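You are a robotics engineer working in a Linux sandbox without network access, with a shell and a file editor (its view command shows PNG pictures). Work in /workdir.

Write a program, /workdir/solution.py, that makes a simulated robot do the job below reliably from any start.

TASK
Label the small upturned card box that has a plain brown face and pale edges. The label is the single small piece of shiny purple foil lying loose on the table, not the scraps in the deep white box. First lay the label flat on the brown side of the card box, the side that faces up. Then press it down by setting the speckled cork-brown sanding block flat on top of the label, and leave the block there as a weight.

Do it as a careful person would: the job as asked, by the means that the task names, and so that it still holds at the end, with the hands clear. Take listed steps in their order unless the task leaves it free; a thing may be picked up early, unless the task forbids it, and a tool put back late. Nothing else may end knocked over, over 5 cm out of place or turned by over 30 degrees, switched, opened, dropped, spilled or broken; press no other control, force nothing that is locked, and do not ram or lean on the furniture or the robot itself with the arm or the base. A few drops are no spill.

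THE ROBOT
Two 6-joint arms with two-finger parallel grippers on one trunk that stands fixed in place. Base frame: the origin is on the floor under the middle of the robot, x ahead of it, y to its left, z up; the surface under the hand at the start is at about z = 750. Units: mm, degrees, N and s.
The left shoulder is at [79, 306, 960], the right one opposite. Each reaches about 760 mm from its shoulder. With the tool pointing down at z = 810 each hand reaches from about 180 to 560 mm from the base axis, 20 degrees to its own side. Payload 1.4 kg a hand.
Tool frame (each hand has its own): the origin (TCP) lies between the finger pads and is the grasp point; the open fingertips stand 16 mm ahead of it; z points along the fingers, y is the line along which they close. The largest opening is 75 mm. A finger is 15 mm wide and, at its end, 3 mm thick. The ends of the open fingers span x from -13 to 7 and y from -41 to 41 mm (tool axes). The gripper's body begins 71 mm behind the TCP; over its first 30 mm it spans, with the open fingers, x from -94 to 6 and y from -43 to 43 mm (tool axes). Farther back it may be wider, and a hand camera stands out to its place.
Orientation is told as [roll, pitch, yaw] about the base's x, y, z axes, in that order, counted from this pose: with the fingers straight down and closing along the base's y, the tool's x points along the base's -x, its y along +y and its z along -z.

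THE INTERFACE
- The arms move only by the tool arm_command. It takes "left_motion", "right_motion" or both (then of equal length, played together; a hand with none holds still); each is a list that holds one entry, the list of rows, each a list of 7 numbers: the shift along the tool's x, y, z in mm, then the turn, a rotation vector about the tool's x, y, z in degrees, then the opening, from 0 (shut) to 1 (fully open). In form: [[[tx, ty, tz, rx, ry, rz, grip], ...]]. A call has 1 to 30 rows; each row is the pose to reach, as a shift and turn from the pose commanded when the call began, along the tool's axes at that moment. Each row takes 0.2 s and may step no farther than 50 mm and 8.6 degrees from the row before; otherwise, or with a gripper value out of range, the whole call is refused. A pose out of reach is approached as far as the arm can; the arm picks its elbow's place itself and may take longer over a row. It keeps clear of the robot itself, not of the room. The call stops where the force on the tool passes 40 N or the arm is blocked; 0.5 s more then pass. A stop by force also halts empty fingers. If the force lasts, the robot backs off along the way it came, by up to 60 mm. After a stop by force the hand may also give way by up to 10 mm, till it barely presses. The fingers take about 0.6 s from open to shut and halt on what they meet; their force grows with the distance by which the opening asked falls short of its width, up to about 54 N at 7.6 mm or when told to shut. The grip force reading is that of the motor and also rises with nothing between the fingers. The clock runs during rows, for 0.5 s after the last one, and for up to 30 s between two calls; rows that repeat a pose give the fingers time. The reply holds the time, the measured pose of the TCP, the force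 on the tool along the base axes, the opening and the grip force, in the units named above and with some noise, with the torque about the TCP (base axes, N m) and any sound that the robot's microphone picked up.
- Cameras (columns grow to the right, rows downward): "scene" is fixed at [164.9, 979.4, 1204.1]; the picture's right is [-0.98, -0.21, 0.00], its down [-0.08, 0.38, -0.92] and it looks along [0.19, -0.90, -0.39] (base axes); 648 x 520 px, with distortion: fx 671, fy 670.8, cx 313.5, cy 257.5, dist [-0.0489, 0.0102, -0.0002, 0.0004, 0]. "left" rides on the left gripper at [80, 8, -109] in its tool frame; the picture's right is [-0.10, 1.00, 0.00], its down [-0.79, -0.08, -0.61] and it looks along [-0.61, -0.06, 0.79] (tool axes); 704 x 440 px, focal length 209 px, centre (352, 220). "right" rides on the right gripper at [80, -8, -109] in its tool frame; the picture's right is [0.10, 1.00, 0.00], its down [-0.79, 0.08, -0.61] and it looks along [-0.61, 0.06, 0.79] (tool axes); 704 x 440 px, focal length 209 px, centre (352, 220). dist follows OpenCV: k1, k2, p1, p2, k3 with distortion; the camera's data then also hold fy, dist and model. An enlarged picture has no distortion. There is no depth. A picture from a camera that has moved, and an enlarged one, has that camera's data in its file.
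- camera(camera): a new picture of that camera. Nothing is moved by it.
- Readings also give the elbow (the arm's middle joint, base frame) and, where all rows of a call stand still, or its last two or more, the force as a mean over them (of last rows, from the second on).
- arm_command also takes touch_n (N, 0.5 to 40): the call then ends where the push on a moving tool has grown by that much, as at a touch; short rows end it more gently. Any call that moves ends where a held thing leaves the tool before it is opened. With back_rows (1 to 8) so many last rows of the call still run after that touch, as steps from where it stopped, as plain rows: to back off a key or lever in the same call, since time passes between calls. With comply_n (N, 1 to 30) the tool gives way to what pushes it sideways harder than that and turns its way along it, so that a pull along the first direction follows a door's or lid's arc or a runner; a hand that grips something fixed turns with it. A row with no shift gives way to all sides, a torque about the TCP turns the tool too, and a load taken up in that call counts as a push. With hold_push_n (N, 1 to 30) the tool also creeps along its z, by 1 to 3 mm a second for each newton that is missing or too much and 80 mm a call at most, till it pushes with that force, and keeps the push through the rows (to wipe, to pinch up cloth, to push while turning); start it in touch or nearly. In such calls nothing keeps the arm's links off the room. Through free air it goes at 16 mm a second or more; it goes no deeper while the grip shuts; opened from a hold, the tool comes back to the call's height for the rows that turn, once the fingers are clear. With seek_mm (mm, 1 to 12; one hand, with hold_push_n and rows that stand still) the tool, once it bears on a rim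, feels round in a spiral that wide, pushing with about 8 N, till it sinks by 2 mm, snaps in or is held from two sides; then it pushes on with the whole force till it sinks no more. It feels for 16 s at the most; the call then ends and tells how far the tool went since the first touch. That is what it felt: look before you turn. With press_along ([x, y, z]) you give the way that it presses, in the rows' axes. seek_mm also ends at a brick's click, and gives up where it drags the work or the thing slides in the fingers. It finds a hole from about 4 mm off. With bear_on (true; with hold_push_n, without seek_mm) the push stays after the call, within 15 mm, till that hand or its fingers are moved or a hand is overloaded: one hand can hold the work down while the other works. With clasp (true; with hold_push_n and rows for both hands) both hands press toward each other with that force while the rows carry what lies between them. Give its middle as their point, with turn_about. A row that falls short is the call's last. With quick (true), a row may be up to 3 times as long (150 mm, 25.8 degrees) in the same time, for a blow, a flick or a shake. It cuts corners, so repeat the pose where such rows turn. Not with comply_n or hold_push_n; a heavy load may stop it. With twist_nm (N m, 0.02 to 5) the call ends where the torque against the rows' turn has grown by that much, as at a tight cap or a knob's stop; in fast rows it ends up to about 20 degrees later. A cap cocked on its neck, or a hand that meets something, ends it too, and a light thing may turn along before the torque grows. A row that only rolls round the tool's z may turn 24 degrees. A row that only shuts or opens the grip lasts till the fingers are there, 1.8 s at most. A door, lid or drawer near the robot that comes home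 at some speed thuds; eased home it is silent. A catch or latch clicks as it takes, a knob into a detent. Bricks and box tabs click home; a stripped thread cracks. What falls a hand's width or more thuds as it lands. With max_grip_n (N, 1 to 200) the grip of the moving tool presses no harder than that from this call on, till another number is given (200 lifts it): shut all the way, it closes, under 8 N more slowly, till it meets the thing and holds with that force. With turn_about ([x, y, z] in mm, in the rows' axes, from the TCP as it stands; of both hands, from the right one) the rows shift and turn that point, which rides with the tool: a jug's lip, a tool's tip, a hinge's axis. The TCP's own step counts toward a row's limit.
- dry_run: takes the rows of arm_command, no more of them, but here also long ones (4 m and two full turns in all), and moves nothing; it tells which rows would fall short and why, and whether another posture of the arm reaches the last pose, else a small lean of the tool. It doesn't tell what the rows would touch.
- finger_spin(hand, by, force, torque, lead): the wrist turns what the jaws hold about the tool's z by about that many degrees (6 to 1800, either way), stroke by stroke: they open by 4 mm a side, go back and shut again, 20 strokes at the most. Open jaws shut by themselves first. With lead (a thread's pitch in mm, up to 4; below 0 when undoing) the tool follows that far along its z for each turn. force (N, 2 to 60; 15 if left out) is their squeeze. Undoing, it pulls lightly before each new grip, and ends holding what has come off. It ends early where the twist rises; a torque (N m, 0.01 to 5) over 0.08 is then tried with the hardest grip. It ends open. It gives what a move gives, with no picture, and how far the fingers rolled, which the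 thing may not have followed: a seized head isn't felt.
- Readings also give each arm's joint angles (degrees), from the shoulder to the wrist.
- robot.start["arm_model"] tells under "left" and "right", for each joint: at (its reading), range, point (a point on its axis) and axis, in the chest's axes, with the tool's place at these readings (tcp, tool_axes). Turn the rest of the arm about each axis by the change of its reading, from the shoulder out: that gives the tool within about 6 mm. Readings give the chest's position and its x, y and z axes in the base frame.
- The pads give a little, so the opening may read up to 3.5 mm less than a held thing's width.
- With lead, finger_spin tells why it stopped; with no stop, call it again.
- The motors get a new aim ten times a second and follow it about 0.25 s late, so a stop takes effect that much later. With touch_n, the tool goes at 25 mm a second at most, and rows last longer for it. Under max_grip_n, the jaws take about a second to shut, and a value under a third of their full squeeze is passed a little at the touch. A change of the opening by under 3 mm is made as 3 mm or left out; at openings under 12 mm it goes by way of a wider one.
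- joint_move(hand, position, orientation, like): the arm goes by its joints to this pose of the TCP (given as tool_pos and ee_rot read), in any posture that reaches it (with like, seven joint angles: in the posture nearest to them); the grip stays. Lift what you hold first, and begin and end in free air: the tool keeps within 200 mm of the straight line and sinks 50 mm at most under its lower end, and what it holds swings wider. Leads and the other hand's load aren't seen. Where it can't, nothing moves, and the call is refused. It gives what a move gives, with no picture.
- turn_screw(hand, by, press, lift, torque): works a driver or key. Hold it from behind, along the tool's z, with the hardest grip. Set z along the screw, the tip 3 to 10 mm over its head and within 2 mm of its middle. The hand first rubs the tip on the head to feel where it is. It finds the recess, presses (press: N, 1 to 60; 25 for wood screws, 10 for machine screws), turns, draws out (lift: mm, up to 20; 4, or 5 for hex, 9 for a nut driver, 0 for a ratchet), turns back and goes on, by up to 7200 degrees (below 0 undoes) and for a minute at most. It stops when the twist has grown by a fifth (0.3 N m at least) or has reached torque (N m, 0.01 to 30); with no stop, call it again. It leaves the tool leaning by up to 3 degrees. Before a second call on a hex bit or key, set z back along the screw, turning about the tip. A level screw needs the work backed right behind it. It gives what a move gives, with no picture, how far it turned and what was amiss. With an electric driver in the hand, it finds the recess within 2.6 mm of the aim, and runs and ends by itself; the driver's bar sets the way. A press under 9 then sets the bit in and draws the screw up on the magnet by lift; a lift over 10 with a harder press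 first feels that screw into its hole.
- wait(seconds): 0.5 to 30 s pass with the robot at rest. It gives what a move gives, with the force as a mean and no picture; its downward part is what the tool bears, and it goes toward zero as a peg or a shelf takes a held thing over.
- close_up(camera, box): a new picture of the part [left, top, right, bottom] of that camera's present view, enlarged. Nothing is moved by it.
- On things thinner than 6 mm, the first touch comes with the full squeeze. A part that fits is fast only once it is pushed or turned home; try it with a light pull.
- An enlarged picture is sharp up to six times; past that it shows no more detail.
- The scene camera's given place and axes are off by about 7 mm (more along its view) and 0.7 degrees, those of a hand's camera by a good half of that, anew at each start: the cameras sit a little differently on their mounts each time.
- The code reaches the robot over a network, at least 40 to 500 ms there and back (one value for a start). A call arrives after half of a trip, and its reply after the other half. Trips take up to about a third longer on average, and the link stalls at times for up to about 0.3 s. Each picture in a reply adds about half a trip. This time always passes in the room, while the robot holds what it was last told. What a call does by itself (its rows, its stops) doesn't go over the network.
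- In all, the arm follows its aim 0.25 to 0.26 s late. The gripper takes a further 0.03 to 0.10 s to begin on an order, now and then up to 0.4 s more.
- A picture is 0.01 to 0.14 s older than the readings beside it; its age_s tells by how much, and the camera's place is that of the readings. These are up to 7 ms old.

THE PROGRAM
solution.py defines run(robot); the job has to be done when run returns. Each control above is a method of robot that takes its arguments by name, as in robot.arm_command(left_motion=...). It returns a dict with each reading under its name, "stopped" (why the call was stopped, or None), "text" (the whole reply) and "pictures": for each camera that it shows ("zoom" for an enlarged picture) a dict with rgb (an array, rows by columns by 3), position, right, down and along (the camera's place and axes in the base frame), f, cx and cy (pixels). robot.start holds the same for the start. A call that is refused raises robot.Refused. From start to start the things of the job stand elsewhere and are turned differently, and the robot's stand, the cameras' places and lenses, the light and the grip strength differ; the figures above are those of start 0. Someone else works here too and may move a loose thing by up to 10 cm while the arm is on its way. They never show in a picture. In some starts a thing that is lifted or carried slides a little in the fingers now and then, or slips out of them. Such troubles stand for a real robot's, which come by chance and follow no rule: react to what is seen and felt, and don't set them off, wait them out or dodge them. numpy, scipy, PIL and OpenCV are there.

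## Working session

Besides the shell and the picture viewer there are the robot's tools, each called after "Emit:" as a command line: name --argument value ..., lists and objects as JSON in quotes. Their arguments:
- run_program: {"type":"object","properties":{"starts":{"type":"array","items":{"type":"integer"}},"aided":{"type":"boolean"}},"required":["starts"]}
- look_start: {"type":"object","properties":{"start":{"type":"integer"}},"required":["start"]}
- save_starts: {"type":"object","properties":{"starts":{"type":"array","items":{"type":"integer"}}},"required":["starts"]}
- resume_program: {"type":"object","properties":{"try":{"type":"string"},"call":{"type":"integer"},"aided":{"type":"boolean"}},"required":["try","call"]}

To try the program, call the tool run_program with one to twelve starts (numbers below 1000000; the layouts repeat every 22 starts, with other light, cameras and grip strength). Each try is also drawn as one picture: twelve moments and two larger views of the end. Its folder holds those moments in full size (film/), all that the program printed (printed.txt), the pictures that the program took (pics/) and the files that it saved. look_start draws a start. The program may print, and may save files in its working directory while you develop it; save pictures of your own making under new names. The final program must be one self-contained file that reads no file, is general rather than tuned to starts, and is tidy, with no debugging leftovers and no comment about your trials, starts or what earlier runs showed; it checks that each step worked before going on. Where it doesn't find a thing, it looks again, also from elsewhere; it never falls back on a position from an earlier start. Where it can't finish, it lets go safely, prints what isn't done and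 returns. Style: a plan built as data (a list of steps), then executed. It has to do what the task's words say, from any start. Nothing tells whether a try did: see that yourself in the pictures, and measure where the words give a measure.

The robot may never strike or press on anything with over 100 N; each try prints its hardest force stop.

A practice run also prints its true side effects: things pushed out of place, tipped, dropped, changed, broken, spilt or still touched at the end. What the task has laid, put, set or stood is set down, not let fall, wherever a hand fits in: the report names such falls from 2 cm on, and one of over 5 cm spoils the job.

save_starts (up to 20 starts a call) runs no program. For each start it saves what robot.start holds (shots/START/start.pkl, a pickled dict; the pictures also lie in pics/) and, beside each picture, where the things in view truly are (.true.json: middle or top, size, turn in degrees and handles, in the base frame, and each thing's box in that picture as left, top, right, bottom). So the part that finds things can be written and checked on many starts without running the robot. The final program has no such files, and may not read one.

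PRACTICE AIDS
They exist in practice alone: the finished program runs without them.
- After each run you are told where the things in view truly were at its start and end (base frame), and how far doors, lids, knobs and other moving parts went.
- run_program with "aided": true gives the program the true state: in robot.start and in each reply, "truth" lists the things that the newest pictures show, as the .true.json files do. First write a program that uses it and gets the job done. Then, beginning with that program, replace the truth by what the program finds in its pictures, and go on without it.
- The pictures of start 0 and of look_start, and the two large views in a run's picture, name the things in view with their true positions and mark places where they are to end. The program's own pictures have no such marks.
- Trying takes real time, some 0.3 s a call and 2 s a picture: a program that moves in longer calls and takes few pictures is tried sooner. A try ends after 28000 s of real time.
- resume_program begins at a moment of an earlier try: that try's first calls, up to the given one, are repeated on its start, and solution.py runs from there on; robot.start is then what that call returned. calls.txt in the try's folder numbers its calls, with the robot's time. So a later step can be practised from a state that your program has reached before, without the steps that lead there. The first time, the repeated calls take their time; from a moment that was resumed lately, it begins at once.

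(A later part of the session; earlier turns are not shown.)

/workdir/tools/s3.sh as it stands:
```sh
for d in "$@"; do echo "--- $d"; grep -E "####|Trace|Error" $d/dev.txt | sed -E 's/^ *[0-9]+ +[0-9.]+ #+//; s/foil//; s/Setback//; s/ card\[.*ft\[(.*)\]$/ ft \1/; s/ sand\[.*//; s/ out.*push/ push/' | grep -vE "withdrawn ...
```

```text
truly, parts that move: swivel lid turns from 0 (shut) to 135 (open) degrees: 128.7 at the start, 128.7 to 128.7 on the way, 128.7 at the end; swivel lid turns from 0 (shut) to 135 (open) degrees: -0 at the start, -0 to -0 on the way, -0 at the end; swivel lid turns from 0 (shut) to 135 (open) degrees: -0 at the start, -0 to -0 on the way, -0 at the end; swivel lid turns from 0 (shut) to 135 (open) degrees: 0 at the start, 0 to 0 on the way, 0 at the end; swivel lid turns from 0 (shut) to 135 (open) degrees: 0 at the start, 0 to 0 on the way, 0 at the end; swivel lid turns from 0 (shut) to 135 (open) degrees: -0 at the start, -0 to -0 on the way, -0 at the end; free end of the tape slides from 0 (shut) to 45 (open) mm: 0 at the start, 0 to 0 on the way, 0 at the end; tape roll turns from 0 (shut) to 360 (open) degrees: 0 at the start, 0 to 0 on the way, 0 at the end
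Done: the label lies on the box, under the sanding block.

start 203: the program ran to its end; ended at 119 s after 67 calls; force stops 0; side effects: none; picture: runs/054_start203/film.png
truly, at the start (base frame, mm): offcut of foil middle [275.0, 5.0, 754.0], its own corners [[233.0, 11.0, 761.0], [256.0, -31.0, 754.0], [317.0, 0.0, 756.0], [292.0, 41.0, 760.0]], 100% lying open; upturned card box middle [261.0, 242.0, 784.0], turned -111.0 degrees; sanding block middle [366.0, -82.0, 765.0], turned 2.0 degrees; wooden pot middle [390.0, -12.0, 758.0], turned -50.0 degrees; wooden box middle [269.0, 430.0, 846.0], turned 159.0 degrees; wooden box middle [450.0, 55.0, 763.0], turned -86.0 degrees; swivel lid middle [273.0, 446.0, 851.0], turned to -0.0 degrees (shut 0.0, open 135.0); wooden pot middle [448.0, 78.0, 761.0], turned -80.0 degrees; swivel lid middle [397.0, 456.0, 866.0], turned to -0.0 degrees (shut 0.0, open 135.0); swivel lid middle [447.0, 143.0, 780.0], turned to 128.7 degrees (shut 0.0, open 135.0); wooden pot middle [536.0, -200.0, 783.0], turned 123.0 degrees; wooden box middle [397.0, 456.0, 849.0], turned -157.0 degrees; wooden pot lid middle [534.0, -227.0, 774.0], turned -86.0 degrees; wooden pot middle [502.0, -277.0, 780.0], turned -95.0 degrees; wooden box middle [310.0, 477.0, 823.0], turned -70.0 degrees; wooden pot lid middle [571.0, -190.0, 783.0], turned -85.0 degrees
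truly, at the end (base frame, mm): upturned card box middle [326.0, 211.0, 784.0], turned -112.0 degrees; sanding block middle [328.0, 219.0, 834.0], turned -19.0 degrees; wooden box middle [269.0, 430.0, 846.0], turned 159.0 degrees; free end of the tape middle [233.0, -378.0, 828.0], slid to 0.0 (shut 0.0, open 45.0); swivel lid middle [273.0, 446.0, 851.0], turned to -0.0 degrees (shut 0.0, open 135.0); tape roll middle [317.0, -376.0, 808.0], turned to 0.0 degrees (shut 0.0, open 360.0); wooden box middle [310.0, 477.0, 823.0], turned -70.0 degrees; swivel lid middle [206.0, 462.0, 810.0], turned to -0.0 degrees (shut 0.0, open 135.0); red tape dispenser middle [305.0, -376.0, 798.0], turned -89.0 degrees; swivel lid middle [397.0, 456.0, 866.0], turned to -0.0 degrees (shut 0.0, open 135.0); wooden box middle [207.0, 478.0, 809.0], turned 169.0 degrees; wooden box middle [397.0, 456.0, 849.0], turned -157.0 degrees; swivel lid middle [208.0, 496.0, 809.0], turned to 0.0 degrees (shut 0.0, open 135.0); swivel lid middle [240.0, 521.0, 827.0], turned to -0.0 degrees (shut 0.0, open 135.0); wooden box middle [256.0, 523.0, 827.0], turned -82.0 degrees; swivel lid middle [386.0, 490.0, 833.0], turned to -0.0 degrees (shut 0.0, open 135.0)
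truly, parts that move: swivel lid turns from 0 (shut) to 135 (open) degrees: -0 at the start, -0 to -0 on the way, -0 at the end; swivel lid turns from 0 (shut) to 135 (open) degrees: -0 at the start, -0 to -0 on the way, -0 at the end; swivel lid turns from 0 (shut) to 135 (open) degrees: 128.7 at the start, 128.7 to 128.7 on the way, 128.7 at the end; free end of the tape slides from 0 (shut) to 45 (open) mm: 0 at the start, 0 to 0 on the way, 0 at the end; tape roll turns from 0 (shut) to 360 (open) degrees: 0 at the start, 0 to 0 on the way, 0 at the end; swivel lid turns from 0 (shut) to 135 (open) degrees: -0 at the start, -0 to -0 on the way, -0 at the end; swivel lid turns from 0 (shut) to 135 (open) degrees: 128.7 at the start, 128.7 to 128.7 on the way, 128.7 at the end; swivel lid turns from 0 (shut) to 135 (open) degrees: 0 at the start, 0 to 0 on the way, 0 at the end
Done: the label lies on the box, under the sanding block.

start 204: the program ran to its end; ended at 191 s after 112 calls; force stops 0; side effects: none; picture: runs/054_start204/film.png
truly, at the start (base frame, mm): offcut of foil middle [375.0, 55.0, 754.0], its own corners [[333.0, 61.0, 761.0], [356.0, 19.0, 754.0], [417.0, 50.0, 756.0], [392.0, 91.0, 760.0]], 100% lying open; upturned card box middle [331.0, 193.0, 784.0], turned -100.0 degrees; sanding block middle [356.0, -131.0, 765.0], turned -11.0 degrees; swivel lid middle [547.0, 193.0, 780.0], turned to 128.7 degrees (shut 0.0, open 135.0); wooden pot middle [548.0, 128.0, 761.0], turned -80.0 degrees; wooden box middle [369.0, 480.0, 846.0], turned 159.0 degrees; wooden box middle [550.0, 105.0, 763.0], turned -86.0 degrees; swivel lid middle [373.0, 496.0, 851.0], turned to -0.0 degrees (shut 0.0, open 135.0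); free end of the tape middle [333.0, -328.0, 828.0], slid to 0.0 (shut 0.0, open 45.0); wooden pot middle [490.0, 38.0, 758.0], turned -50.0 degrees; swivel lid middle [497.0, 506.0, 866.0], turned to -0.0 degrees (shut 0.0, open 135.0); wooden box middle [497.0, 506.0, 849.0], turned -157.0 degrees; tape roll middle [417.0, -326.0, 808.0], turned to 0.0 degrees (shut 0.0, open 360.0); wooden box middle [410.0, 527.0, 823.0], turned -70.0 degrees; swivel lid middle [306.0, 512.0, 810.0], turned to -0.0 degrees (shut 0.0, open 135.0); red tape dispenser middle [405.0, -326.0, 798.0], turned -89.0 degrees
truly, at the end (base frame, mm): upturned card box middle [331.0, 193.0, 784.0], turned -100.0 degrees; sanding block middle [327.0, 198.0, 834.0], turned 4.0 degrees; free end of the tape middle [333.0, -328.0, 828.0], slid to 0.0 (shut 0.0, open 45.0); wooden box middle [369.0, 480.0, 846.0], turned 159.0 degrees; tape roll middle [417.0, -326.0, 808.0], turned to 0.0 degrees (shut 0.0, open 360.0); swivel lid middle [373.0, 496.0, 851.0], turned to -0.0 degrees (shut 0.0, open 135.0); swivel lid middle [306.0, 512.0, 810.0], turned to -0.0 degrees (shut 0.0, open 135.0); red tape dispenser middle [405.0, -326.0, 798.0], turned -89.0 degrees; small patterned box middle [382.0, -397.0, 758.0], turned -92.0 degrees; wooden box middle [410.0, 527.0, 823.0], turned -70.0 degrees; red gift box lid middle [386.0, -516.0, 783.0], turned -93.0 degrees; wooden box middle [356.0, 573.0, 827.0], turned -82.0 degrees; swivel lid middle [497.0, 506.0, 866.0], turned to -0.0 degrees (shut 0.0, open 135.0); wooden box middle [497.0, 506.0, 849.0], turned -157.0 degrees; swivel lid middle [486.0, 540.0, 833.0], turned to -0.0 degrees (shut 0.0, open 135.0); swivel lid middle [475.0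, 570.0, 865.0], turned to -0.0 degrees (shut 0.0, open 135.0)
truly, parts that move: swivel lid turns from 0 (shut) to 135 (open) degrees: 128.7 at the start, 128.7 to 128.7 on the way, 128.7 at the end; swivel lid turns from 0 (shut) to 135 (open) degrees: -0 at the start, -0 to -0 on the way, -0 at the end; free end of the tape slides from 0 (shut) to 45 (open) mm: 0 at the start, 0 to 0 on the way, 0 at the end; swivel lid turns from 0 (shut) to 135 (open) degrees: -0 at the start, -0 to -0 on the way, -0 at the end; tape roll turns from 0 (shut) to 360 (open) degrees: 0 at the start, 0 to 0 on the way, 0 at the end; swivel lid turns from 0 (shut) to 135 (open) degrees: -0 at the start, -0 to -0 on the way, -0 at the end; swivel lid turns from 0 (shut) to 135 (open) degrees: 128.7 at the start, -0 to 128.7 on the way, 128.7 at the end; swivel lid turns from 0 (shut) to 135 (open) degrees: 0 at the start, 0 to 0 on the way, 0 at the end
Done: the label lies on the box, under the sanding block.

start 205: the program ran to its end; ended at 112 s after 66 calls; force stops 0; side effects: none; picture: runs/054_start205/film.png
truly, at the start (base frame, mm): offcut of foil middle [325.0, 205.0, 754.0], its own corners [[283.0, 211.0, 761.0], [306.0, 169.0, 754.0], [367.0, 200.0, 756.0], [342.0, 241.0, 760.0]], 100% lying open; upturned card box middle [301.0, 296.0, 784.0], turned -75.0 degrees; sanding block middle [433.0, 61.0, 765.0], turned -20.0 degrees; free end of the tape middle [283.0, -178.0, 828.0], slid to 0.0 (shut 0.0, open 45.0); tape roll middle [367.0, -176.0, 808.0], turned to 0.0 degrees (shut 0.0, open 360.0); red tape dispenser middle [355.0, -176.0, 798.0], turned -89.0 degrees; wooden pot middle [440.0, 188.0, 758.0], turned -50.0 degrees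; swivel lid middle [498.0, 343.0, 780.0], turned to 128.7 degrees (shut 0.0, open 135.0); wooden pot middle [498.0, 278.0, 761.0], turned -80.0 degrees; wooden pot lid middle [557.0, 12.0, 782.0], turned -108.0 degrees; wooden pot middle [555.0, -9.0, 779.0], turned -115.0 degrees; wooden box middle [500.0, 255.0, 763.0], turned -86.0 degrees; small patterned box middle [332.0, -247.0, 758.0], turned -92.0 degrees; wooden pot middle [586.0, 0.0, 783.0], turned 123.0 degrees; wooden pot lid middle [584.0, -27.0, 774.0], turned -86.0 degrees; ball of spoilt foil middle [499.0, -256.0, 910.0], turned 98.0 degrees
truly, at the end (base frame, mm): upturned card box middle [301.0, 296.0, 784.0], turned -75.0 degrees; sanding block middle [302.0, 301.0, 834.0], turned 30.0 degrees; red gift box lid middle [336.0, -366.0, 783.0], turned -93.0 degrees; free end of the tape middle [283.0, -178.0, 828.0], slid to 0.0 (shut 0.0, open 45.0); small patterned box middle [332.0, -247.0, 758.0], turned -92.0 degrees; tape roll middle [367.0, -176.0, 808.0], turned to 0.0 degrees (shut 0.0, open 360.0); red tape dispenser middle [355.0, -176.0, 798.0], turned -89.0 degrees; swivel lid middle [498.0, 343.0, 780.0], turned to 128.7 degrees (shut 0.0, open 135.0); wooden pot middle [440.0, 188.0, 758.0], turned -50.0 degrees; lattice lid middle [365.0, -568.0, 784.0], turned to -0.0 degrees (shut 0.0, open 100.0); wooden pot middle [498.0, 278.0, 761.0], turned -80.0 degrees; wooden box middle [319.0, 630.0, 846.0], turned 159.0 degrees; wooden box middle [500.0, 255.0, 763.0], turned -86.0 degrees; lattice incense box middle [365.0, -568.0, 765.0], turned -5.0 degrees; swivel lid middle [323.0, 646.0, 851.0], turned to -0.0 degrees (shut 0.0, open 135.0); ribbon reel middle [533.0, -268.0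, 774.0], turned -90.0 degrees
truly, parts that move: free end of the tape slides from 0 (shut) to 45 (open) mm: 0 at the start, 0 to 0 on the way, 0 at the end; tape roll turns from 0 (shut) to 360 (open) degrees: 0 at the start, 0 to 0 on the way, 0 at the end; swivel lid turns from 0 (shut) to 135 (open) degrees: 128.7 at the start, 128.7 to 128.7 on the way, 128.7 at the end; swivel lid turns from 0 (shut) to 135 (open) degrees: 128.7 at the start, 128.7 to 128.7 on the way, 128.7 at the end; lattice lid turns from 0 (shut) to 100 (open) degrees: -0 at the start, -0 to -0 on the way, -0 at the end; swivel lid turns from 0 (shut) to 135 (open) degrees: -0 at the start, -0 to -0 on the way, -0 at the end
Done: the label lies on the box, under the sanding block.

start 206: the program ran to its end; ended at 114 s after 70 calls; force stops 0; side effects: none; picture: runs/054_start206/film.png
truly, at the start (base frame, mm): offcut of foil middle [425.0, 205.0, 754.0], its own corners [[383.0, 211.0, 761.0], [406.0, 169.0, 754.0], [467.0, 200.0, 756.0], [442.0, 241.0, 760.0]], 100% lying open; upturned card box middle [437.0, 332.0, 784.0], turned -3.0 degrees; sanding block middle [432.0, 104.0, 765.0], turned 85.0 degrees; free end of the tape middle [383.0, -178.0, 828.0], slid to 0.0 (shut 0.0, open 45.0); wooden box middle [419.0, 630.0, 846.0], turned 159.0 degrees; swivel lid middle [423.0, 646.0, 851.0], turned to -0.0 degrees (shut 0.0, open 135.0); swivel lid middle [356.0, 662.0, 810.0], turned to -0.0 degrees (shut 0.0, open 135.0); tape roll middle [467.0, -176.0, 808.0], turned to 0.0 degrees (shut 0.0, open 360.0); wooden box middle [357.0, 678.0, 809.0], turned 169.0 degrees; red tape dispenser middle [455.0, -176.0, 798.0], turned -89.0 degrees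; swivel lid middle [358.0, 696.0, 809.0], turned to 0.0 degrees (shut 0.0, open 135.0); wooden box middle [460.0, 677.0, 823.0], turned -70.0 degrees; wooden box middle [359.0, 712.0, 809.0], turned 173.0 degrees; swivel lid middle [390.0, 721.0, 827.0], turned to -0.0 degrees (shut 0.0, open 135.0); wooden box middle [406.0, 723.0, 827.0], turned -82.0 degrees; swivel lid middle [547.0, 656.0, 866.0], turned to -0.0 degrees (shut 0.0, open 135.0)
truly, at the end (base frame, mm): upturned card box middle [437.0, 332.0, 784.0], turned -3.0 degrees; sanding block middle [435.0, 322.0, 834.0], turned 83.0 degrees; free end of the tape middle [383.0, -178.0, 828.0], slid to 0.0 (shut 0.0, open 45.0); red gift box lid middle [436.0, -366.0, 783.0], turned -93.0 degrees; small patterned box middle [432.0, -247.0, 758.0], turned -92.0 degrees; tape roll middle [467.0, -176.0, 808.0], turned to 0.0 degrees (shut 0.0, open 360.0); red tape dispenser middle [455.0, -176.0, 798.0], turned -89.0 degrees; offcut of foil middle [611.0, -316.0, 933.0], its own corners [[572.0, -277.0, 920.0], [599.0, -371.0, 932.0], [652.0, -355.0, 946.0], [626.0, -263.0, 927.0]], 100% lying open; lattice lid middle [465.0, -569.0, 784.0], turned to -0.0 degrees (shut 0.0, open 100.0); lattice incense box middle [465.0, -568.0, 765.0], turned -5.0 degrees; wooden pot middle [540.0, 188.0, 758.0], turned -50.0 degrees; swivel lid middle [598.0, 343.0, 780.0], turned to 128.7 degrees (shut 0.0, open 135.0); ball of spoilt foil middle [649.0, -352.0, 910.0], turned -27.0 degrees; offcut of foil middle [653.0, -385.0, 932.0], its own corners [[603.0, -369.0, 933.0], [619.0, -421.0, 938.0], [703.0, -399.0, 938.0], [687.0, -348.0, 932.0]], 100% lying open; wooden pot middle [598.0, 278.0, 761.0], turned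 -80.0 degrees; wooden box middle [600.0, 255.0, 763.0], turned -86.0 degrees
truly, parts that move: free end of the tape slides from 0 (shut) to 45 (open) mm: 0 at the start, 0 to 0 on the way, 0 at the end; swivel lid turns from 0 (shut) to 135 (open) degrees: -0 at the start, -0 to -0 on the way, -0 at the end; swivel lid turns from 0 (shut) to 135 (open) degrees: -0 at the start, -0 to -0 on the way, -0 at the end; tape roll turns from 0 (shut) to 360 (open) degrees: 0 at the start, 0 to 0 on the way, 0 at the end; swivel lid turns from 0 (shut) to 135 (open) degrees: 0 at the start, 0 to 0 on the way, 0 at the end; swivel lid turns from 0 (shut) to 135 (open) degrees: -0 at the start, -0 to -0 on the way, -0 at the end; swivel lid turns from 0 (shut) to 135 (open) degrees: -0 at the start, -0 to -0 on the way, -0 at the end; swivel lid turns from 0 (shut) to 135 (open) degrees: 128.7 at the start, 128.7 to 128.7 on the way, 128.7 at the end
Done: the label lies on the box, under the sanding block.

start 207: the program ran to its end; ended at 147 s after 69 calls; force stops 0; side effects: none; picture: runs/054_start207/film.png
truly, at the start (base frame, mm): offcut of foil middle [325.0, 205.0, 754.0], its own corners [[283.0, 211.0, 761.0], [306.0, 169.0, 754.0], [367.0, 200.0, 756.0], [342.0, 241.0, 760.0]], 100% lying open; upturned card box middle [356.0, 365.0, 784.0], turned 0.0 degrees; sanding block middle [440.0, 97.0, 765.0], turned 10.0 degrees; free end of the tape middle [283.0, -178.0, 828.0], slid to 0.0 (shut 0.0, open 45.0); tape roll middle [367.0, -176.0, 808.0], turned to 0.0 degrees (shut 0.0, open 360.0); swivel lid middle [498.0, 343.0, 780.0], turned to 128.7 degrees (shut 0.0, open 135.0); red tape dispenser middle [355.0, -176.0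, 798.0], turned -89.0 degrees; wooden box middle [319.0, 630.0, 846.0], turned 159.0 degrees; wooden pot middle [440.0, 188.0, 758.0], turned -50.0 degrees; wooden pot middle [498.0, 278.0, 761.0], turned -80.0 degrees; swivel lid middle [323.0, 646.0, 851.0], turned to -0.0 degrees (shut 0.0, open 135.0); wooden box middle [500.0, 255.0, 763.0], turned -86.0 degrees; swivel lid middle [256.0, 662.0, 810.0], turned to -0.0 degrees (shut 0.0, open 135.0); wooden box middle [257.0, 678.0, 809.0], turned 169.0 degrees; wooden box middle [360.0, 677.0, 823.0], turned -70.0 degrees; small patterned box middle [332.0, -247.0, 758.0], turned -92.0 degrees
truly, at the end (base frame, mm): upturned card box middle [354.0, 365.0, 784.0], turned 0.0 degrees; sanding block middle [354.0, 359.0, 834.0], turned -83.0 degrees; red gift box lid middle [336.0, -366.0, 783.0], turned -93.0 degrees; free end of the tape middle [283.0, -178.0, 828.0], slid to 0.0 (shut 0.0, open 45.0); small patterned box middle [332.0, -247.0, 758.0], turned -92.0 degrees; ball of spoilt foil middle [476.0, -291.0, 903.0], turned -58.0 degrees; tape roll middle [367.0, -176.0, 808.0], turned to 0.0 degrees (shut 0.0, open 360.0); ball of spoilt foil middle [497.0, -345.0, 911.0], turned -74.0 degrees; offcut of foil middle [511.0, -316.0, 933.0], its own corners [[472.0, -277.0, 920.0], [499.0, -371.0, 932.0], [552.0, -355.0, 946.0], [526.0, -263.0, 927.0]], 100% lying open; ball of spoilt foil middle [499.0, -256.0, 910.0], turned 98.0 degrees; red tape dispenser middle [355.0, -176.0, 798.0], turned -89.0 degrees; ball of spoilt foil middle [520.0, -303.0, 911.0], turned -168.0 degrees; ball of spoilt foil middle [516.0, -393.0, 910.0], turned 67.0 degrees; pressed wad of spoilt foil middle [521.0, -299.0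, 871.0], turned 96.0 degrees; ball of spoilt foil middle [549.0, -352.0, 910.0], turned -27.0 degrees; swivel lid middle [498.0, 343.0, 780.0], turned to 128.7 degrees (shut 0.0, open 135.0)
truly, parts that move: free end of the tape slides from 0 (shut) to 45 (open) mm: 0 at the start, 0 to 0 on the way, 0 at the end; tape roll turns from 0 (shut) to 360 (open) degrees: 0 at the start, 0 to 0 on the way, 0 at the end; swivel lid turns from 0 (shut) to 135 (open) degrees: 128.7 at the start, 128.7 to 128.7 on the way, 128.7 at the end; swivel lid turns from 0 (shut) to 135 (open) degrees: -0 at the start, -0 to -0 on the way, -0 at the end; swivel lid turns from 0 (shut) to 135 (open) degrees: -0 at the start, -0 to -0 on the way, -0 at the end; swivel lid turns from 0 (shut) to 135 (open) degrees: 128.7 at the start, 128.7 to 128.7 on the way, 128.7 at the end
Done: the label lies on the box, under the sanding block.

start 208: the program ran to its end; ended at 717 s after 442 calls; force stops 0; side effects: none; picture: runs/054_start208/film.png
truly, at the start (base frame, mm): offcut of foil middle [325.0, 205.0, 754.0], its own corners [[283.0, 211.0, 761.0], [306.0, 169.0, 754.0], [367.0, 200.0, 756.0], [342.0, 241.0, 760.0]], 100% lying open; upturned card box middle [387.0, 345.0, 784.0], turned -107.0 degrees; sanding block middle [343.0, 82.0, 765.0], turned 80.0 degrees; wooden box middle [319.0, 630.0, 846.0], turned 159.0 degrees; swivel lid middle [323.0, 646.0, 851.0], turned to -0.0 degrees (shut 0.0, open 135.0); free end of the tape middle [283.0, -178.0, 828.0], slid to 0.0 (shut 0.0, open 45.0); swivel lid middle [256.0, 662.0, 810.0], turned to -0.0 degrees (shut 0.0, open 135.0); swivel lid middle [498.0, 343.0, 780.0], turned to 128.7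 degrees (shut 0.0, open 135.0); wooden box middle [257.0, 678.0, 809.0], turned 169.0 degrees; wooden box middle [360.0, 677.0, 823.0], turned -70.0 degrees; wooden pot middle [440.0, 188.0, 758.0], turned -50.0 degrees; tape roll middle [367.0, -176.0, 808.0], turned to 0.0 degrees (shut 0.0, open 360.0); swivel lid middle [447.0, 656.0, 866.0], turned to -0.0 degrees (shut 0.0, open 135.0); wooden box middle [447.0, 656.0, 849.0], turned -157.0 degrees; swivel lid middle [258.0, 696.0, 809.0], turned to 0.0 degrees (shut 0.0, open 135.0); red tape dispenser middle [355.0, -176.0, 798.0], turned -89.0 degrees
truly, at the end (base frame, mm): upturned card box middle [386.0, 356.0, 784.0], turned -107.0 degrees; sanding block middle [387.0, 366.0, 834.0], turned -100.0 degrees; red gift box lid middle [336.0, -366.0, 783.0], turned -93.0 degrees; free end of the tape middle [283.0, -178.0, 828.0], slid to 0.0 (shut 0.0, open 45.0); small patterned box middle [332.0, -247.0, 758.0], turned -92.0 degrees; tape roll middle [367.0, -176.0, 808.0], turned to 0.0 degrees (shut 0.0, open 360.0); ball of spoilt foil middle [499.0, -256.0, 910.0], turned 98.0 degrees; red tape dispenser middle [355.0, -176.0, 798.0], turned -89.0 degrees; swivel lid middle [498.0, 343.0, 780.0], turned to 128.7 degrees (shut 0.0, open 135.0); wooden pot middle [440.0, 188.0, 758.0], turned -50.0 degrees; lattice lid middle [365.0, -568.0, 784.0], turned to -0.0 degrees (shut 0.0, open 100.0); wooden pot middle [498.0, 278.0, 761.0], turned -80.0 degrees; wooden box middle [319.0, 630.0, 846.0], turned 159.0 degrees; wooden box middle [500.0, 255.0, 763.0], turned -86.0 degrees; lattice incense box middle [365.0, -568.0, 765.0], turned -5.0 degrees; swivel lid middle [323.0, 646.0, 851.0], turned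 to -0.0 degrees (shut 0.0, open 135.0)
truly, parts that move: swivel lid turns from 0 (shut) to 135 (open) degrees: -0 at the start, -0 to -0 on the way, -0 at the end; free end of the tape slides from 0 (shut) to 45 (open) mm: 0 at the start, 0 to 0 on the way, 0 at the end; swivel lid turns from 0 (shut) to 135 (open) degrees: -0 at the start, -0 to -0 on the way, -0 at the end; swivel lid turns from 0 (shut) to 135 (open) degrees: 128.7 at the start, 128.7 to 128.7 on the way, 128.7 at the end; tape roll turns from 0 (shut) to 360 (open) degrees: 0 at the start, 0 to 0 on the way, 0 at the end; swivel lid turns from 0 (shut) to 135 (open) degrees: -0 at the start, -0 to -0 on the way, -0 at the end; swivel lid turns from 0 (shut) to 135 (open) degrees: 0 at the start, 0 to 0 on the way, 0 at the end; swivel lid turns from 0 (shut) to 135 (open) degrees: 128.7 at the start, 128.7 to 128.7 on the way, 128.7 at the end
smooth the label out: the label has gone from under the hand
pick up the block: the sanding block has gone from under the hand
Done: the label lies on the box, under the sanding block.

start 209: the program ran to its end; ended at 197 s after 117 calls; force stops 0; side effects: none; picture: runs/054_start209/film.png
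truly, at the start (base frame, mm): offcut of foil middle [375.0, 55.0, 754.0], its own corners [[333.0, 61.0, 761.0], [356.0, 19.0, 754.0], [417.0, 50.0, 756.0], [392.0, 91.0, 760.0]], 100% lying open; upturned card box middle [323.0, 273.0, 784.0], turned -3.0 degrees; sanding block middle [416.0, -98.0, 765.0], turned -73.0 degrees; free end of the tape middle [333.0, -328.0, 828.0], slid to 0.0 (shut 0.0, open 45.0); wooden box middle [369.0, 480.0, 846.0], turned 159.0 degrees; wooden pot middle [490.0, 38.0, 758.0], turned -50.0 degrees; swivel lid middle [373.0, 496.0, 851.0], turned to -0.0 degrees (shut 0.0, open 135.0); tape roll middle [417.0, -326.0, 808.0], turned to 0.0 degrees (shut 0.0, open 360.0); red tape dispenser middle [405.0, -326.0, 798.0], turned -88.0 degrees; swivel lid middle [547.0, 193.0, 780.0], turned to 128.7 degrees (shut 0.0, open 135.0); swivel lid middle [306.0, 512.0, 810.0], turned to -0.0 degrees (shut 0.0, open 135.0); wooden box middle [307.0, 528.0, 809.0], turned 169.0 degrees; wooden pot middle [548.0, 128.0, 761.0], turned -80.0 degrees; wooden pot lid middle [607.0, -137.0, 782.0], turned -108.0 degrees; wooden box middle [410.0, 527.0, 823.0], turned -70.0 degrees; wooden pot middle [605.0, -159.0, 779.0], turned -115.0 degrees
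truly, at the end (base frame, mm): upturned card box middle [323.0, 273.0, 784.0], turned -3.0 degrees; sanding block middle [325.0, 271.0, 834.0], turned -46.0 degrees; free end of the tape middle [333.0, -328.0, 828.0], slid to 0.0 (shut 0.0, open 45.0); tape roll middle [417.0, -326.0, 808.0], turned to 0.0 degrees (shut 0.0, open 360.0); red tape dispenser middle [405.0, -326.0, 798.0], turned -88.0 degrees; small patterned box middle [382.0, -397.0, 758.0], turned -92.0 degrees; red gift box lid middle [386.0, -516.0, 783.0], turned -93.0 degrees; wooden box middle [497.0, 506.0, 849.0], turned -157.0 degrees; offcut of foil middle [562.0, -466.0, 933.0], its own corners [[522.0, -427.0, 920.0], [549.0, -521.0, 932.0], [602.0, -505.0, 946.0], [576.0, -413.0, 927.0]], 100% lying open; ball of spoilt foil middle [547.0, -494.0, 911.0], turned -74.0 degrees; swivel lid middle [493.0, 503.0, 785.0], turned to 0.0 degrees (shut 0.0, open 135.0); swivel lid middle [547.0, 193.0, 780.0], turned to 128.7 degrees (shut 0.0, open 135.0); swivel lid middle [588.0, 482.0, 833.0], turned to 0.0 degrees (shut 0.0, open 135.0); wooden box middle [588.0, 482.0, 816.0], turned 178.0 degrees; offcut of foil middle [603.0, -535.0, 932.0], its own corners [[553.0, -519.0, 933.0], [569.0, -571.0, 938.0], [653.0, -548.0, 938.0], [637.0, -498.0, 932.0]], 100% lying open; wooden pot middle [548.0, 128.0, 761.0], turned -80.0 degrees
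truly, parts that move: free end of the tape slides from 0 (shut) to 45 (open) mm: 0 at the start, 0 to 0 on the way, 0 at the end; swivel lid turns from 0 (shut) to 135 (open) degrees: -0 at the start, -0 to -0 on the way, -0 at the end; tape roll turns from 0 (shut) to 360 (open) degrees: 0 at the start, 0 to 0 on the way, 0 at the end; swivel lid turns from 0 (shut) to 135 (open) degrees: 128.7 at the start, 128.7 to 128.7 on the way, 128.7 at the end; swivel lid turns from 0 (shut) to 135 (open) degrees: -0 at the start, -0 to -0 on the way, -0 at the end; swivel lid turns from 0 (shut) to 135 (open) degrees: 128.7 at the start, 128.7 to 128.7 on the way, 128.7 at the end; swivel lid turns from 0 (shut) to 135 (open) degrees: -0 at the start, -0 to -0 on the way, -0 at the end; swivel lid turns from 0 (shut) to 135 (open) degrees: 0 at the start, 0 to 0 on the way, 0 at the end
bring the block within reach: the sanding block has gone from under the hand
pick up the label: the fingertips slid over the label
Done: the label lies on the box, under the sanding block.

start 210: the program ran to its end; ended at 176 s after 77 calls; force stops 0; side effects: none; picture: runs/054_start210/film.png
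truly, at the start (base frame, mm): offcut of foil middle [275.0, 55.0, 754.0], its own corners [[233.0, 61.0, 761.0], [256.0, 19.0, 754.0], [317.0, 50.0, 756.0], [292.0, 91.0, 760.0]], 100% lying open; upturned card box middle [264.0, 207.0, 784.0], turned 153.0 degrees; sanding block middle [400.0, -86.0, 765.0], turned 89.0 degrees; wooden pot middle [390.0, 38.0, 758.0], turned -50.0 degrees; swivel lid middle [447.0, 193.0, 780.0], turned to 128.7 degrees (shut 0.0, open 135.0); wooden box middle [450.0, 105.0, 763.0], turned -86.0 degrees; wooden pot middle [448.0, 128.0, 761.0], turned -80.0 degrees; wooden pot lid middle [507.0, -138.0, 782.0], turned -108.0 degrees; free end of the tape middle [233.0, -328.0, 828.0], slid to 0.0 (shut 0.0, open 45.0); tape roll middle [317.0, -326.0, 808.0], turned to 0.0 degrees (shut 0.0, open 360.0); wooden pot middle [536.0, -150.0, 783.0], turned 123.0 degrees; red tape dispenser middle [305.0, -326.0, 798.0], turned -89.0 degrees; wooden box middle [269.0, 480.0, 846.0], turned 159.0 degrees; wooden pot lid middle [534.0, -177.0, 774.0], turned -86.0 degrees; swivel lid middle [273.0, 496.0, 851.0], turned to -0.0 degrees (shut 0.0, open 135.0); wooden pot lid middle [571.0, -140.0, 783.0], turned -85.0 degrees
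truly, at the end (base frame, mm): upturned card box middle [264.0, 207.0, 784.0], turned 153.0 degrees; sanding block middle [266.0, 203.0, 834.0], turned 77.0 degrees; free end of the tape middle [233.0, -328.0, 828.0], slid to 0.0 (shut 0.0, open 45.0); tape roll middle [317.0, -326.0, 808.0], turned to 0.0 degrees (shut 0.0, open 360.0); wooden box middle [269.0, 480.0, 846.0], turned 159.0 degrees; red tape dispenser middle [305.0, -326.0, 798.0], turned -89.0 degrees; small patterned box middle [282.0, -397.0, 758.0], turned -92.0 degrees; offcut of foil middle [461.0, -466.0, 933.0], its own corners [[422.0, -427.0, 920.0], [449.0, -521.0, 932.0], [502.0, -505.0, 946.0], [476.0, -413.0, 927.0]], 100% lying open; red gift box lid middle [286.0, -516.0, 783.0], turned -93.0 degrees; ball of spoilt foil middle [447.0, -495.0, 911.0], turned -74.0 degrees; swivel lid middle [447.0, 193.0, 780.0], turned to 128.7 degrees (shut 0.0, open 135.0); wooden pot lid middle [499.0, -297.0, 785.0], turned -105.0 degrees; ball of spoilt foil middle [498.0, -502.0, 910.0], turned -27.0 degrees; ribbon reel middle [483.0, -418.0, 774.0], turned -90.0 degrees; ball of spoilt foil middle [466.0, -543.0, 910.0], turned 67.0 degrees; wooden pot lid middle [509.0, -265.0, 776.0], turned -76.0 degrees
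truly, parts that move: swivel lid turns from 0 (shut) to 135 (open) degrees: 128.7 at the start, 128.7 to 128.7 on the way, 128.7 at the end; free end of the tape slides from 0 (shut) to 45 (open) mm: 0 at the start, 0 to 0 on the way, 0 at the end; tape roll turns from 0 (shut) to 360 (open) degrees: 0 at the start, 0 to 0 on the way, 0 at the end; swivel lid turns from 0 (shut) to 135 (open) degrees: -0 at the start, -0 to -0 on the way, -0 at the end; swivel lid turns from 0 (shut) to 135 (open) degrees: 128.7 at the start, -0 to 128.7 on the way, 128.7 at the end; swivel lid turns from 0 (shut) to 135 (open) degrees: -0 at the start, -0 to -0 on the way, -0 at the end; swivel lid turns from 0 (shut) to 135 (open) degrees: 0 at the start, 0 to 0 on the way, 0 at the end
bring the block within reach: the sanding block has gone from under the hand
Done: the label lies on the box, under the sanding block.

start 211: the program ran to its end; ended at 118 s after 66 calls; force stops 0; side effects: none; picture: runs/054_start211/film.png
truly, at the start (base frame, mm): offcut of foil middle [275.0, 55.0, 754.0], its own corners [[233.0, 61.0, 761.0], [256.0, 19.0, 754.0], [317.0, 50.0, 756.0], [292.0, 91.0, 760.0]], 100% lying open; upturned card box middle [259.0, 253.0, 784.0], turned -83.0 degrees; sanding block middle [325.0, -83.0, 765.0], turned 34.0 degrees; swivel lid middle [447.0, 193.0, 780.0], turned to 128.7 degrees (shut 0.0, open 135.0); wooden pot middle [448.0, 128.0, 761.0], turned -80.0 degrees; wooden pot middle [390.0, 38.0, 758.0], turned -50.0 degrees; wooden box middle [450.0, 105.0, 763.0], turned -86.0 degrees; free end of the tape middle [233.0, -328.0, 828.0], slid to 0.0 (shut 0.0, open 45.0); tape roll middle [317.0, -326.0, 808.0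], turned to 0.0 degrees (shut 0.0, open 360.0); wooden box middle [269.0, 480.0, 846.0], turned 159.0 degrees; wooden pot lid middle [507.0, -138.0, 782.0], turned -108.0 degrees; swivel lid middle [273.0, 496.0, 851.0], turned to -0.0 degrees (shut 0.0, open 135.0); wooden pot middle [505.0, -159.0, 779.0], turned -115.0 degrees; swivel lid middle [397.0, 506.0, 866.0], turned to -0.0 degrees (shut 0.0, open 135.0); red tape dispenser middle [305.0, -326.0, 798.0], turned -89.0 degrees; wooden box middle [397.0, 506.0, 849.0], turned -157.0 degrees
truly, at the end (base frame, mm): upturned card box middle [259.0, 253.0, 784.0], turned -83.0 degrees; sanding block middle [259.0, 248.0, 834.0], turned -161.0 degrees; free end of the tape middle [233.0, -328.0, 828.0], slid to 0.0 (shut 0.0, open 45.0); tape roll middle [317.0, -326.0, 808.0], turned to 0.0 degrees (shut 0.0, open 360.0); wooden box middle [269.0, 480.0, 846.0], turned 159.0 degrees; red tape dispenser middle [305.0, -326.0, 798.0], turned -89.0 degrees; swivel lid middle [273.0, 496.0, 851.0], turned to -0.0 degrees (shut 0.0, open 135.0); small patterned box middle [282.0, -397.0, 758.0], turned -92.0 degrees; swivel lid middle [206.0, 512.0, 810.0], turned to -0.0 degrees (shut 0.0, open 135.0); wooden box middle [310.0, 527.0, 823.0], turned -70.0 degrees; swivel lid middle [397.0, 506.0, 866.0], turned to -0.0 degrees (shut 0.0, open 135.0); wooden box middle [397.0, 506.0, 849.0], turned -157.0 degrees; wooden box middle [207.0, 528.0, 809.0], turned 169.0 degrees; offcut of foil middle [461.0, -466.0, 933.0], its own corners [[422.0, -427.0, 920.0], [449.0, -521.0, 932.0], [502.0, -505.0, 946.0], [476.0, -413.0, 927.0]], 100% lying open; red gift box lid middle [286.0, -516.0, 783.0], turned -93.0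 degrees; ball of spoilt foil middle [447.0, -495.0, 911.0], turned -74.0 degrees
truly, parts that move: swivel lid turns from 0 (shut) to 135 (open) degrees: 128.7 at the start, 128.7 to 128.7 on the way, 128.7 at the end; free end of the tape slides from 0 (shut) to 45 (open) mm: 0 at the start, 0 to 0 on the way, 0 at the end; tape roll turns from 0 (shut) to 360 (open) degrees: 0 at the start, 0 to 0 on the way, 0 at the end; swivel lid turns from 0 (shut) to 135 (open) degrees: -0 at the start, -0 to -0 on the way, -0 at the end; swivel lid turns from 0 (shut) to 135 (open) degrees: -0 at the start, -0 to -0 on the way, -0 at the end; swivel lid turns from 0 (shut) to 135 (open) degrees: 128.7 at the start, 128.7 to 128.7 on the way, 128.7 at the end; swivel lid turns from 0 (shut) to 135 (open) degrees: -0 at the start, -0 to -0 on the way, -0 at the end
Done: the label lies on the box, under the sanding block.
```

```bash
cd /workdir && sh tools/s3.sh runs/054_* | grep -v "DOWN.*push\(4\|14\)" | cut -c1-90; sed -n 10,34p runs/054_start200/dev.txt | cut -c1-200
```

```text
--- runs/054_start200
!!!!! pick up the label ('the left hand did not come to bear at the height of 751') [369, 
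!!!!! pick up the label ('the label has gone from under the hand') [366, 166, 761] L57/33 
 END t316 [366, 166, 761] L57/33 W49/49 y-10 z[9, 0, 7, 8] o0.71 ft 750.0, 780.0
--- runs/054_start201
 DOWN c3 [-5.9 14.6] h5 push5 F6 p0 rel6
 SHUT w1.7 [431, 108, 756] L56/66 W48/40 y36 z[3, 3, 0, 4] o1.00
 LETGO [439, 372, 825] L59/66 W48/41 y133 z[3, 3, 0, 3] o1.00
 DOWN c3 [-4.9 11.6] h13 push7 F8 p0 rel65
 lay  [445, 369, 821] L68/69 W48/49 y134 z[2, 6, 0, 0] o1.00 
!!!!! bring the block within reach ('the sanding block has gone from under the hand') [445
 END t235 [445, 368, 819] L69/69 W50/49 y134 z[0, 0, 0, 0] o1.00 ft 819.0, 849.0
--- runs/054_start202
 DOWN c3 [  3.9  15. ] h4 push5 F5 p0 rel27
 SHUT w1.1 [330, 10, 755] L55/68 W49/42 y31 z[10, 8, 0, 7] o1.00
 LETGO [367, 243, 824] L57/69 W48/44 y57 z[9, 8, 0, 6] o1.00
 DOWN c3 [-5.8 18. ] h9 push7 F10 p0 rel15
 lay  [362, 250, 822] L59/67 W48/42 y52 z[0, 5, 2, 8] o1.00 
 END t116 [362, 250, 819] L64/70 W50/47 y54 z[0, 0, 0, 0] o1.00 ft 819.0, 849.0
--- runs/054_start203
 DOWN c3 [ 3.3 -0.7] h6 push5 F8 p0 rel33
 SHUT w1.1 [278, 9, 754] L52/66 W49/39 y26 z[3, 0, 6, 9] o0.94
 LETGO [336, 216, 822] L55/65 W48/40 y-23 z[0, 0, 7, 9] o0.97
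 DOWN c3 [  0.9  16.8] h12 push7 F8 p0 rel-51
 lay  [329, 214, 822] L62/65 W48/45 y-17 z[0, 1, 8, 0] o0.98 
 END t119 [330, 214, 819] L63/69 W49/47 y-18 z[0, 0, 0, 0] o1.00 ft 819.0, 849.0
--- runs/054_start204
 DOWN c1 [-1.7  0.8] h5 push5 F6 p0 rel27
 SHUT w1.1 [370, 51, 755] L65/55 W42/49 y30 z[3, 0, 15, 19] o1.00
 LETGO [323, 194, 824] L65/57 W43/48 y-4 z[3, 0, 13, 17] o1.00
 DOWN c1 [  1.3  14.6] h1 push7 F8 p0 rel-31
 lay  [327, 200, 821] L66/58 W42/47 y-3 z[2, 0, 6, 12] o1.00 
 END t190 [328, 200, 819] L70/58 W42/50 y-2 z[0, 0, 0, 0] o1.00 ft 819.0, 849.0
--- runs/054_start205
 DOWN c1 [ 3.5  3.2] h5 push5 F7 p0 rel8
 SHUT w1.1 [320, 199, 757] L64/53 W41/41 y27 z[2, 0, 1, 14] o0.88
 LETGO [294, 293, 826] L65/56 W41/41 y19 z[2, 0, 1, 14] o0.90
 DOWN c1 [  6.7  14.9] h10 push7 F7 p0 rel-26
 lay  [297, 302, 824] L66/62 W48/43 y24 z[0, 0, 8, 15] o0.97 
 END t112 [298, 305, 819] L69/64 W48/50 y19 z[0, 0, 0, 0] o1.00 ft 819.0, 849.0
--- runs/054_start206
 DOWN c1 [ 21.4  18.7] h4 push5 F8 p0 rel-47
 SHUT w1.7 [429, 207, 755] L49/41 W49/33 y29 z[0, 2, 15, 14] o0.69
 LETGO [442, 329, 823] L59/51 W49/34 y87 z[0, 0, 15, 14] o0.80
 lay  [440, 326, 822] L64/56 W49/37 y84 z[2, 0, 13, 10] o0.93 
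 END t114 [439, 325, 819] L68/57 W49/49 y84 z[0, 0, 0, 0] o1.00 ft 819.0, 849.0
--- runs/054_start207
 DOWN c1 [ 1.7  0.1] h4 push5 F9 p0 rel9
 SHUT w1.6 [321, 200, 755] L67/56 W41/47 y28 z[7, 0, 9, 17] o1.00
 LETGO [360, 358, 827] L65/56 W42/45 y96 z[8, 0, 7, 25] o0.93
 DOWN c1 [  8.5  17.8] h0 push7 F9 p0 rel36
 lay  [357, 361, 821] L67/56 W43/48 y96 z[2, 0, 8, 12] o1.00 
 END t147 [356, 362, 819] L70/57 W43/50 y97 z[0, 0, 0, 0] o1.00 ft 819.0, 849.0
--- runs/054_start208
 DOWN c3 [ 1.2  5.5] h4 push5 F8 p0 rel-4
 SHUT w1.6 [335, 223, 765] L17/41 W28/38 y-2 z[6, 38, 9, 0] o0.47
 LETGO [406, 350, 834] L18/41 W30/37 y-46 z[7, 38, 9, 0] o0.47
 DOWN c0 [-14.9   6. ] h24 push7 F7 p0 rel-70
 lay  [393, 343, 825] L21/50 W41/41 y-17 z[22, 9, 3, 0] o0.79 
!!!!! pick up the block ('the sanding block has gone from under the hand') [387, 364, 822]
 END t717 [388, 365, 819] L25/62 W41/42 y-108 z[0, 0, 0, 0] o0.81 ft 819.0, 850.0
--- runs/054_start209
 DOWN c3 [-0.8  9.7] h5 push5 F5 p0 rel15
 SHUT w1.1 [382, 62, 764] L50/52 W47/42 y27 z[28, 40, 0, 0] o0.85
 LETGO [320, 280, 833] L51/53 W47/43 y82 z[27, 40, 0, 0] o0.78
 DOWN c3 [-2.8 17.8] h3 push7 F12 p0 rel43
 lay  [316, 285, 821] L58/66 W49/43 y93 z[2, 8, 0, 0] o1.00 
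!!!!! bring the block within reach ('the sanding block has gone from under the hand') [316
 DOWN c2 [ 4.6  5.5] h0 push5 F8 p0 rel-43
 SHUT w0.0 [328, 299, 833] L46/45 W47/33 y118 z[39, 30, 0, 8] o0.76
!!!!! pick up the label ('the fingertips slid over the label') [326, 292, 833] L49/44 W47/
 END t197 [325, 272, 819] L57/60 W50/35 y134 z[0, 0, 0, 0] o0.96 ft 819.0, 849.0
--- runs/054_start210
 DOWN c1 [ 5.9  5. ] h5 push5 F8 p0 rel36
 SHUT w1.6 [270, 46, 763] L58/46 W41/49 y23 z[5, 0, 29, 35] o0.89
 LETGO [265, 198, 833] L57/44 W43/48 y58 z[5, 0, 31, 36] o0.89
 DOWN c1 [  4.5  18.7] h3 push7 F9 p0 rel46
 lay  [262, 203, 822] L64/56 W43/48 y68 z[5, 0, 9, 14] o1.00 
!!!!! bring the block within reach ('the sanding block has gone from under the hand') [262
 END t175 [262, 202, 819] L69/60 W44/50 y69 z[0, 0, 0, 0] o1.00 ft 819.0, 849.0
--- runs/054_start211
 DOWN c3 [-0.4  8.9] h5 push5 F9 p0 rel28
 SHUT w1.1 [281, 57, 752] L59/69 W49/41 y37 z[5, 1, 5, 0] o1.00
 LETGO [263, 253, 821] L59/69 W50/42 y15 z[4, 1, 5, 0] o1.00
 DOWN c3 [-2.1 14.3] h0 push7 F8 p0 rel-27
 lay  [258, 249, 821] L59/68 W49/40 y16 z[2, 1, 6, 0] o1.00 
 END t118 [258, 249, 819] L58/69 W50/42 y16 z[0, 0, 0, 0] o1.00 ft 819.0, 849.0
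  7  16.7 l move [ 310.  420.  940.] y26 p0 v36 err [-1.9  1.1 -1.1] dy0.2 F [ 1.2  0.4  0. ] w75.0 
  8  16.7 l LOOK  labe[ 4.4  2.6 -1.9] len70 o0.96 | b [-0.2 -0.6  3.1] sd [ 0.6  0.9  4.7] tw0.0 m [-8.9 -0.1  3.8] 1 
  9  22.6 l move [ 300.   60.  940.] y-45 p0 v36 err [-1.9  2.8 -1.1] dy-0.1 F [-2.8  3.6 -1.5] w75.0 
 10  22.6 l LOOK  sand[ -2.3 -26.1  -0.7] labe[  0.3 -18.1  -2. ] len67 o0.98 | b [-0.1 -0.4  6.8] sd [ 0.6  0.9  4.3] tw-1.5 m [-8.9 -0.1  3.7] 2 
 11  27.0 l move [ 410.  300.  940.] y-0 p0 v36 err [-0.4  1.1  0.8] dy-0.2 F [-5.1 -0.3 -0.7] w75.0 
 12  27.0 l LOOK  labe[ 0.4 -5.  -1.8] len71 o1.00 | b [-0.1 -0.4  6.8] sd [ 0.6  0.9  4.3] tw-1.5 m [-8.9 -0.1  3.7] 2 
 13  30.9 l move [ 230.  250.  940.] y-16 p0 v36 err [-2.6 -0.5  0. ] dy0.0 F [ 3.1  0.2  1.1] w75.0 
 14  30.9 l LOOK  labe[  7.  -19.3  -0.9] len68 o0.97 | b [-0.1 -0.4  6.8] sd [ 0.6  0.9  4.3] tw-1.5 m [-8.9 -0.1  3.7] 3 
 15  33.6 l move [ 227.4  249.   940. ] y-16 p0 v36 err [-1.1 -0.5 -0.8] dy-0.1 F [-1.4  0.5 -1.3] w75.0 
 16  35.8 l move [ 260.  340.  940.] y-0 p0 v36 err [ 0.9 -0.4 -2.2] dy-0.4 F [-1.8 -1.5 -1.7] w75.0 
 17  39.0 r move [ 240. -120.  940.] y45 p0 v36 err [-1.4  0.5 -0.8] dy-0.1 F [-2.4 -3.5 -1.4] w75.0 
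 18  39.0 r LOOK  sand[ 4.8  0.8  1.5] labe[-2.   2.7 -1.3] len67 o0.98 | b [-2.1 -1.9  5.6] sd [ 0.5  0.5  3.4] tw0.0 m [ 2.7  1.6 -2. ] 1 
 19  42.6 r move [ 330. -240.  940.] y12 p0 v36 err [-2.5 -0.4 -2. ] dy-0.2 F [-4.2  0.  -2.1] w75.0 
 20  42.6 r LOOK  card[-8.7 13.9  0.7] sand[ 0.9  6.   0.4] labe[-7.6  6.6 -4.3] len68 o1.08 | b [-1.3 -2.   7. ] sd [ 0.4  0.4  3.3] tw0.1 m [ 2.7  1.6 -2. ] 1 
 21  44.9 r move [ 327.5 -240.3  940. ] y13 p0 v36 err [ 0.   1.2 -0.5] dy0.1 F [ 1.  -0.4  0. ] w75.0 
 22  47.0 r move [ 260. -330.  940.] y0 p0 v36 err [-0.9 -0.5 -0.6] dy0.1 F [ 2.8  0.9  0.7] w75.0 
 23  49.9 l move [ 449.1  347.9  889. ] y7 p0 v36 err [ 1.1  0.4 -0.8] dy-0.2 F [-4.8  0.1 -0.6] w75.0 
 24  49.9 l LOOK   | b [-0.1 -0.4  6.8] sd [ 0.6  0.9  4.3] tw-1.5 m [-8.9 -0.1  3.7] 4 
 25  53.7 l move [ 330.  230.  940.] y-14 p0 v36 err [-0.7 -0.5  0.7] dy0.1 F [ 5.9 -2.   1.6] w75.0 
 26  53.7 l LOOK  labe[  3.4 -13.3  -1. ] len68 o0.96 | b [-0.1 -0.4  6.8] sd [ 0.6  0.9  4.3] tw-1.5 m [-8.9 -0.1  3.7] 5 
 27  57.9 l move [ 310.  420.  940.] y26 p0 v36 err [-1.9  0.7 -2.2] dy0.2 F [-3.3 -2.1 -1.3] w75.0 
 28  57.9 l LOOK  labe[-1.5 -1.6 -3. ] len71 o0.98 | b [-0.1 -0.4  6.8] sd [ 0.6  0.9  4.3] tw-1.5 m [-8.9 -0.1  3.7] 5 
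 29  63.6 l move [ 300.   60.  940.] y-45 p0 v36 err [-1.4  2.1  0.6] dy-0.3 F [-2.7  2.5 -1.7] w75.0 
 30  63.6 l LOOK  card[  12.5 -408.1   35.3] labe[ 18.7 -38.7  -3.2] len72 o1.04 | b [-1.  -8.4 11.3] sd [ 0.7  0.7  5.8] tw-1.5 m [-8.9 -0.1  3.7] 6 
 31  67.2 l move [ 392.1   88.9  877.4] y-45 p0 v36 err [ 0.3  1.   1.2] dy-0.2 F [-4.7  3.9 -0.9] w75.0 
```

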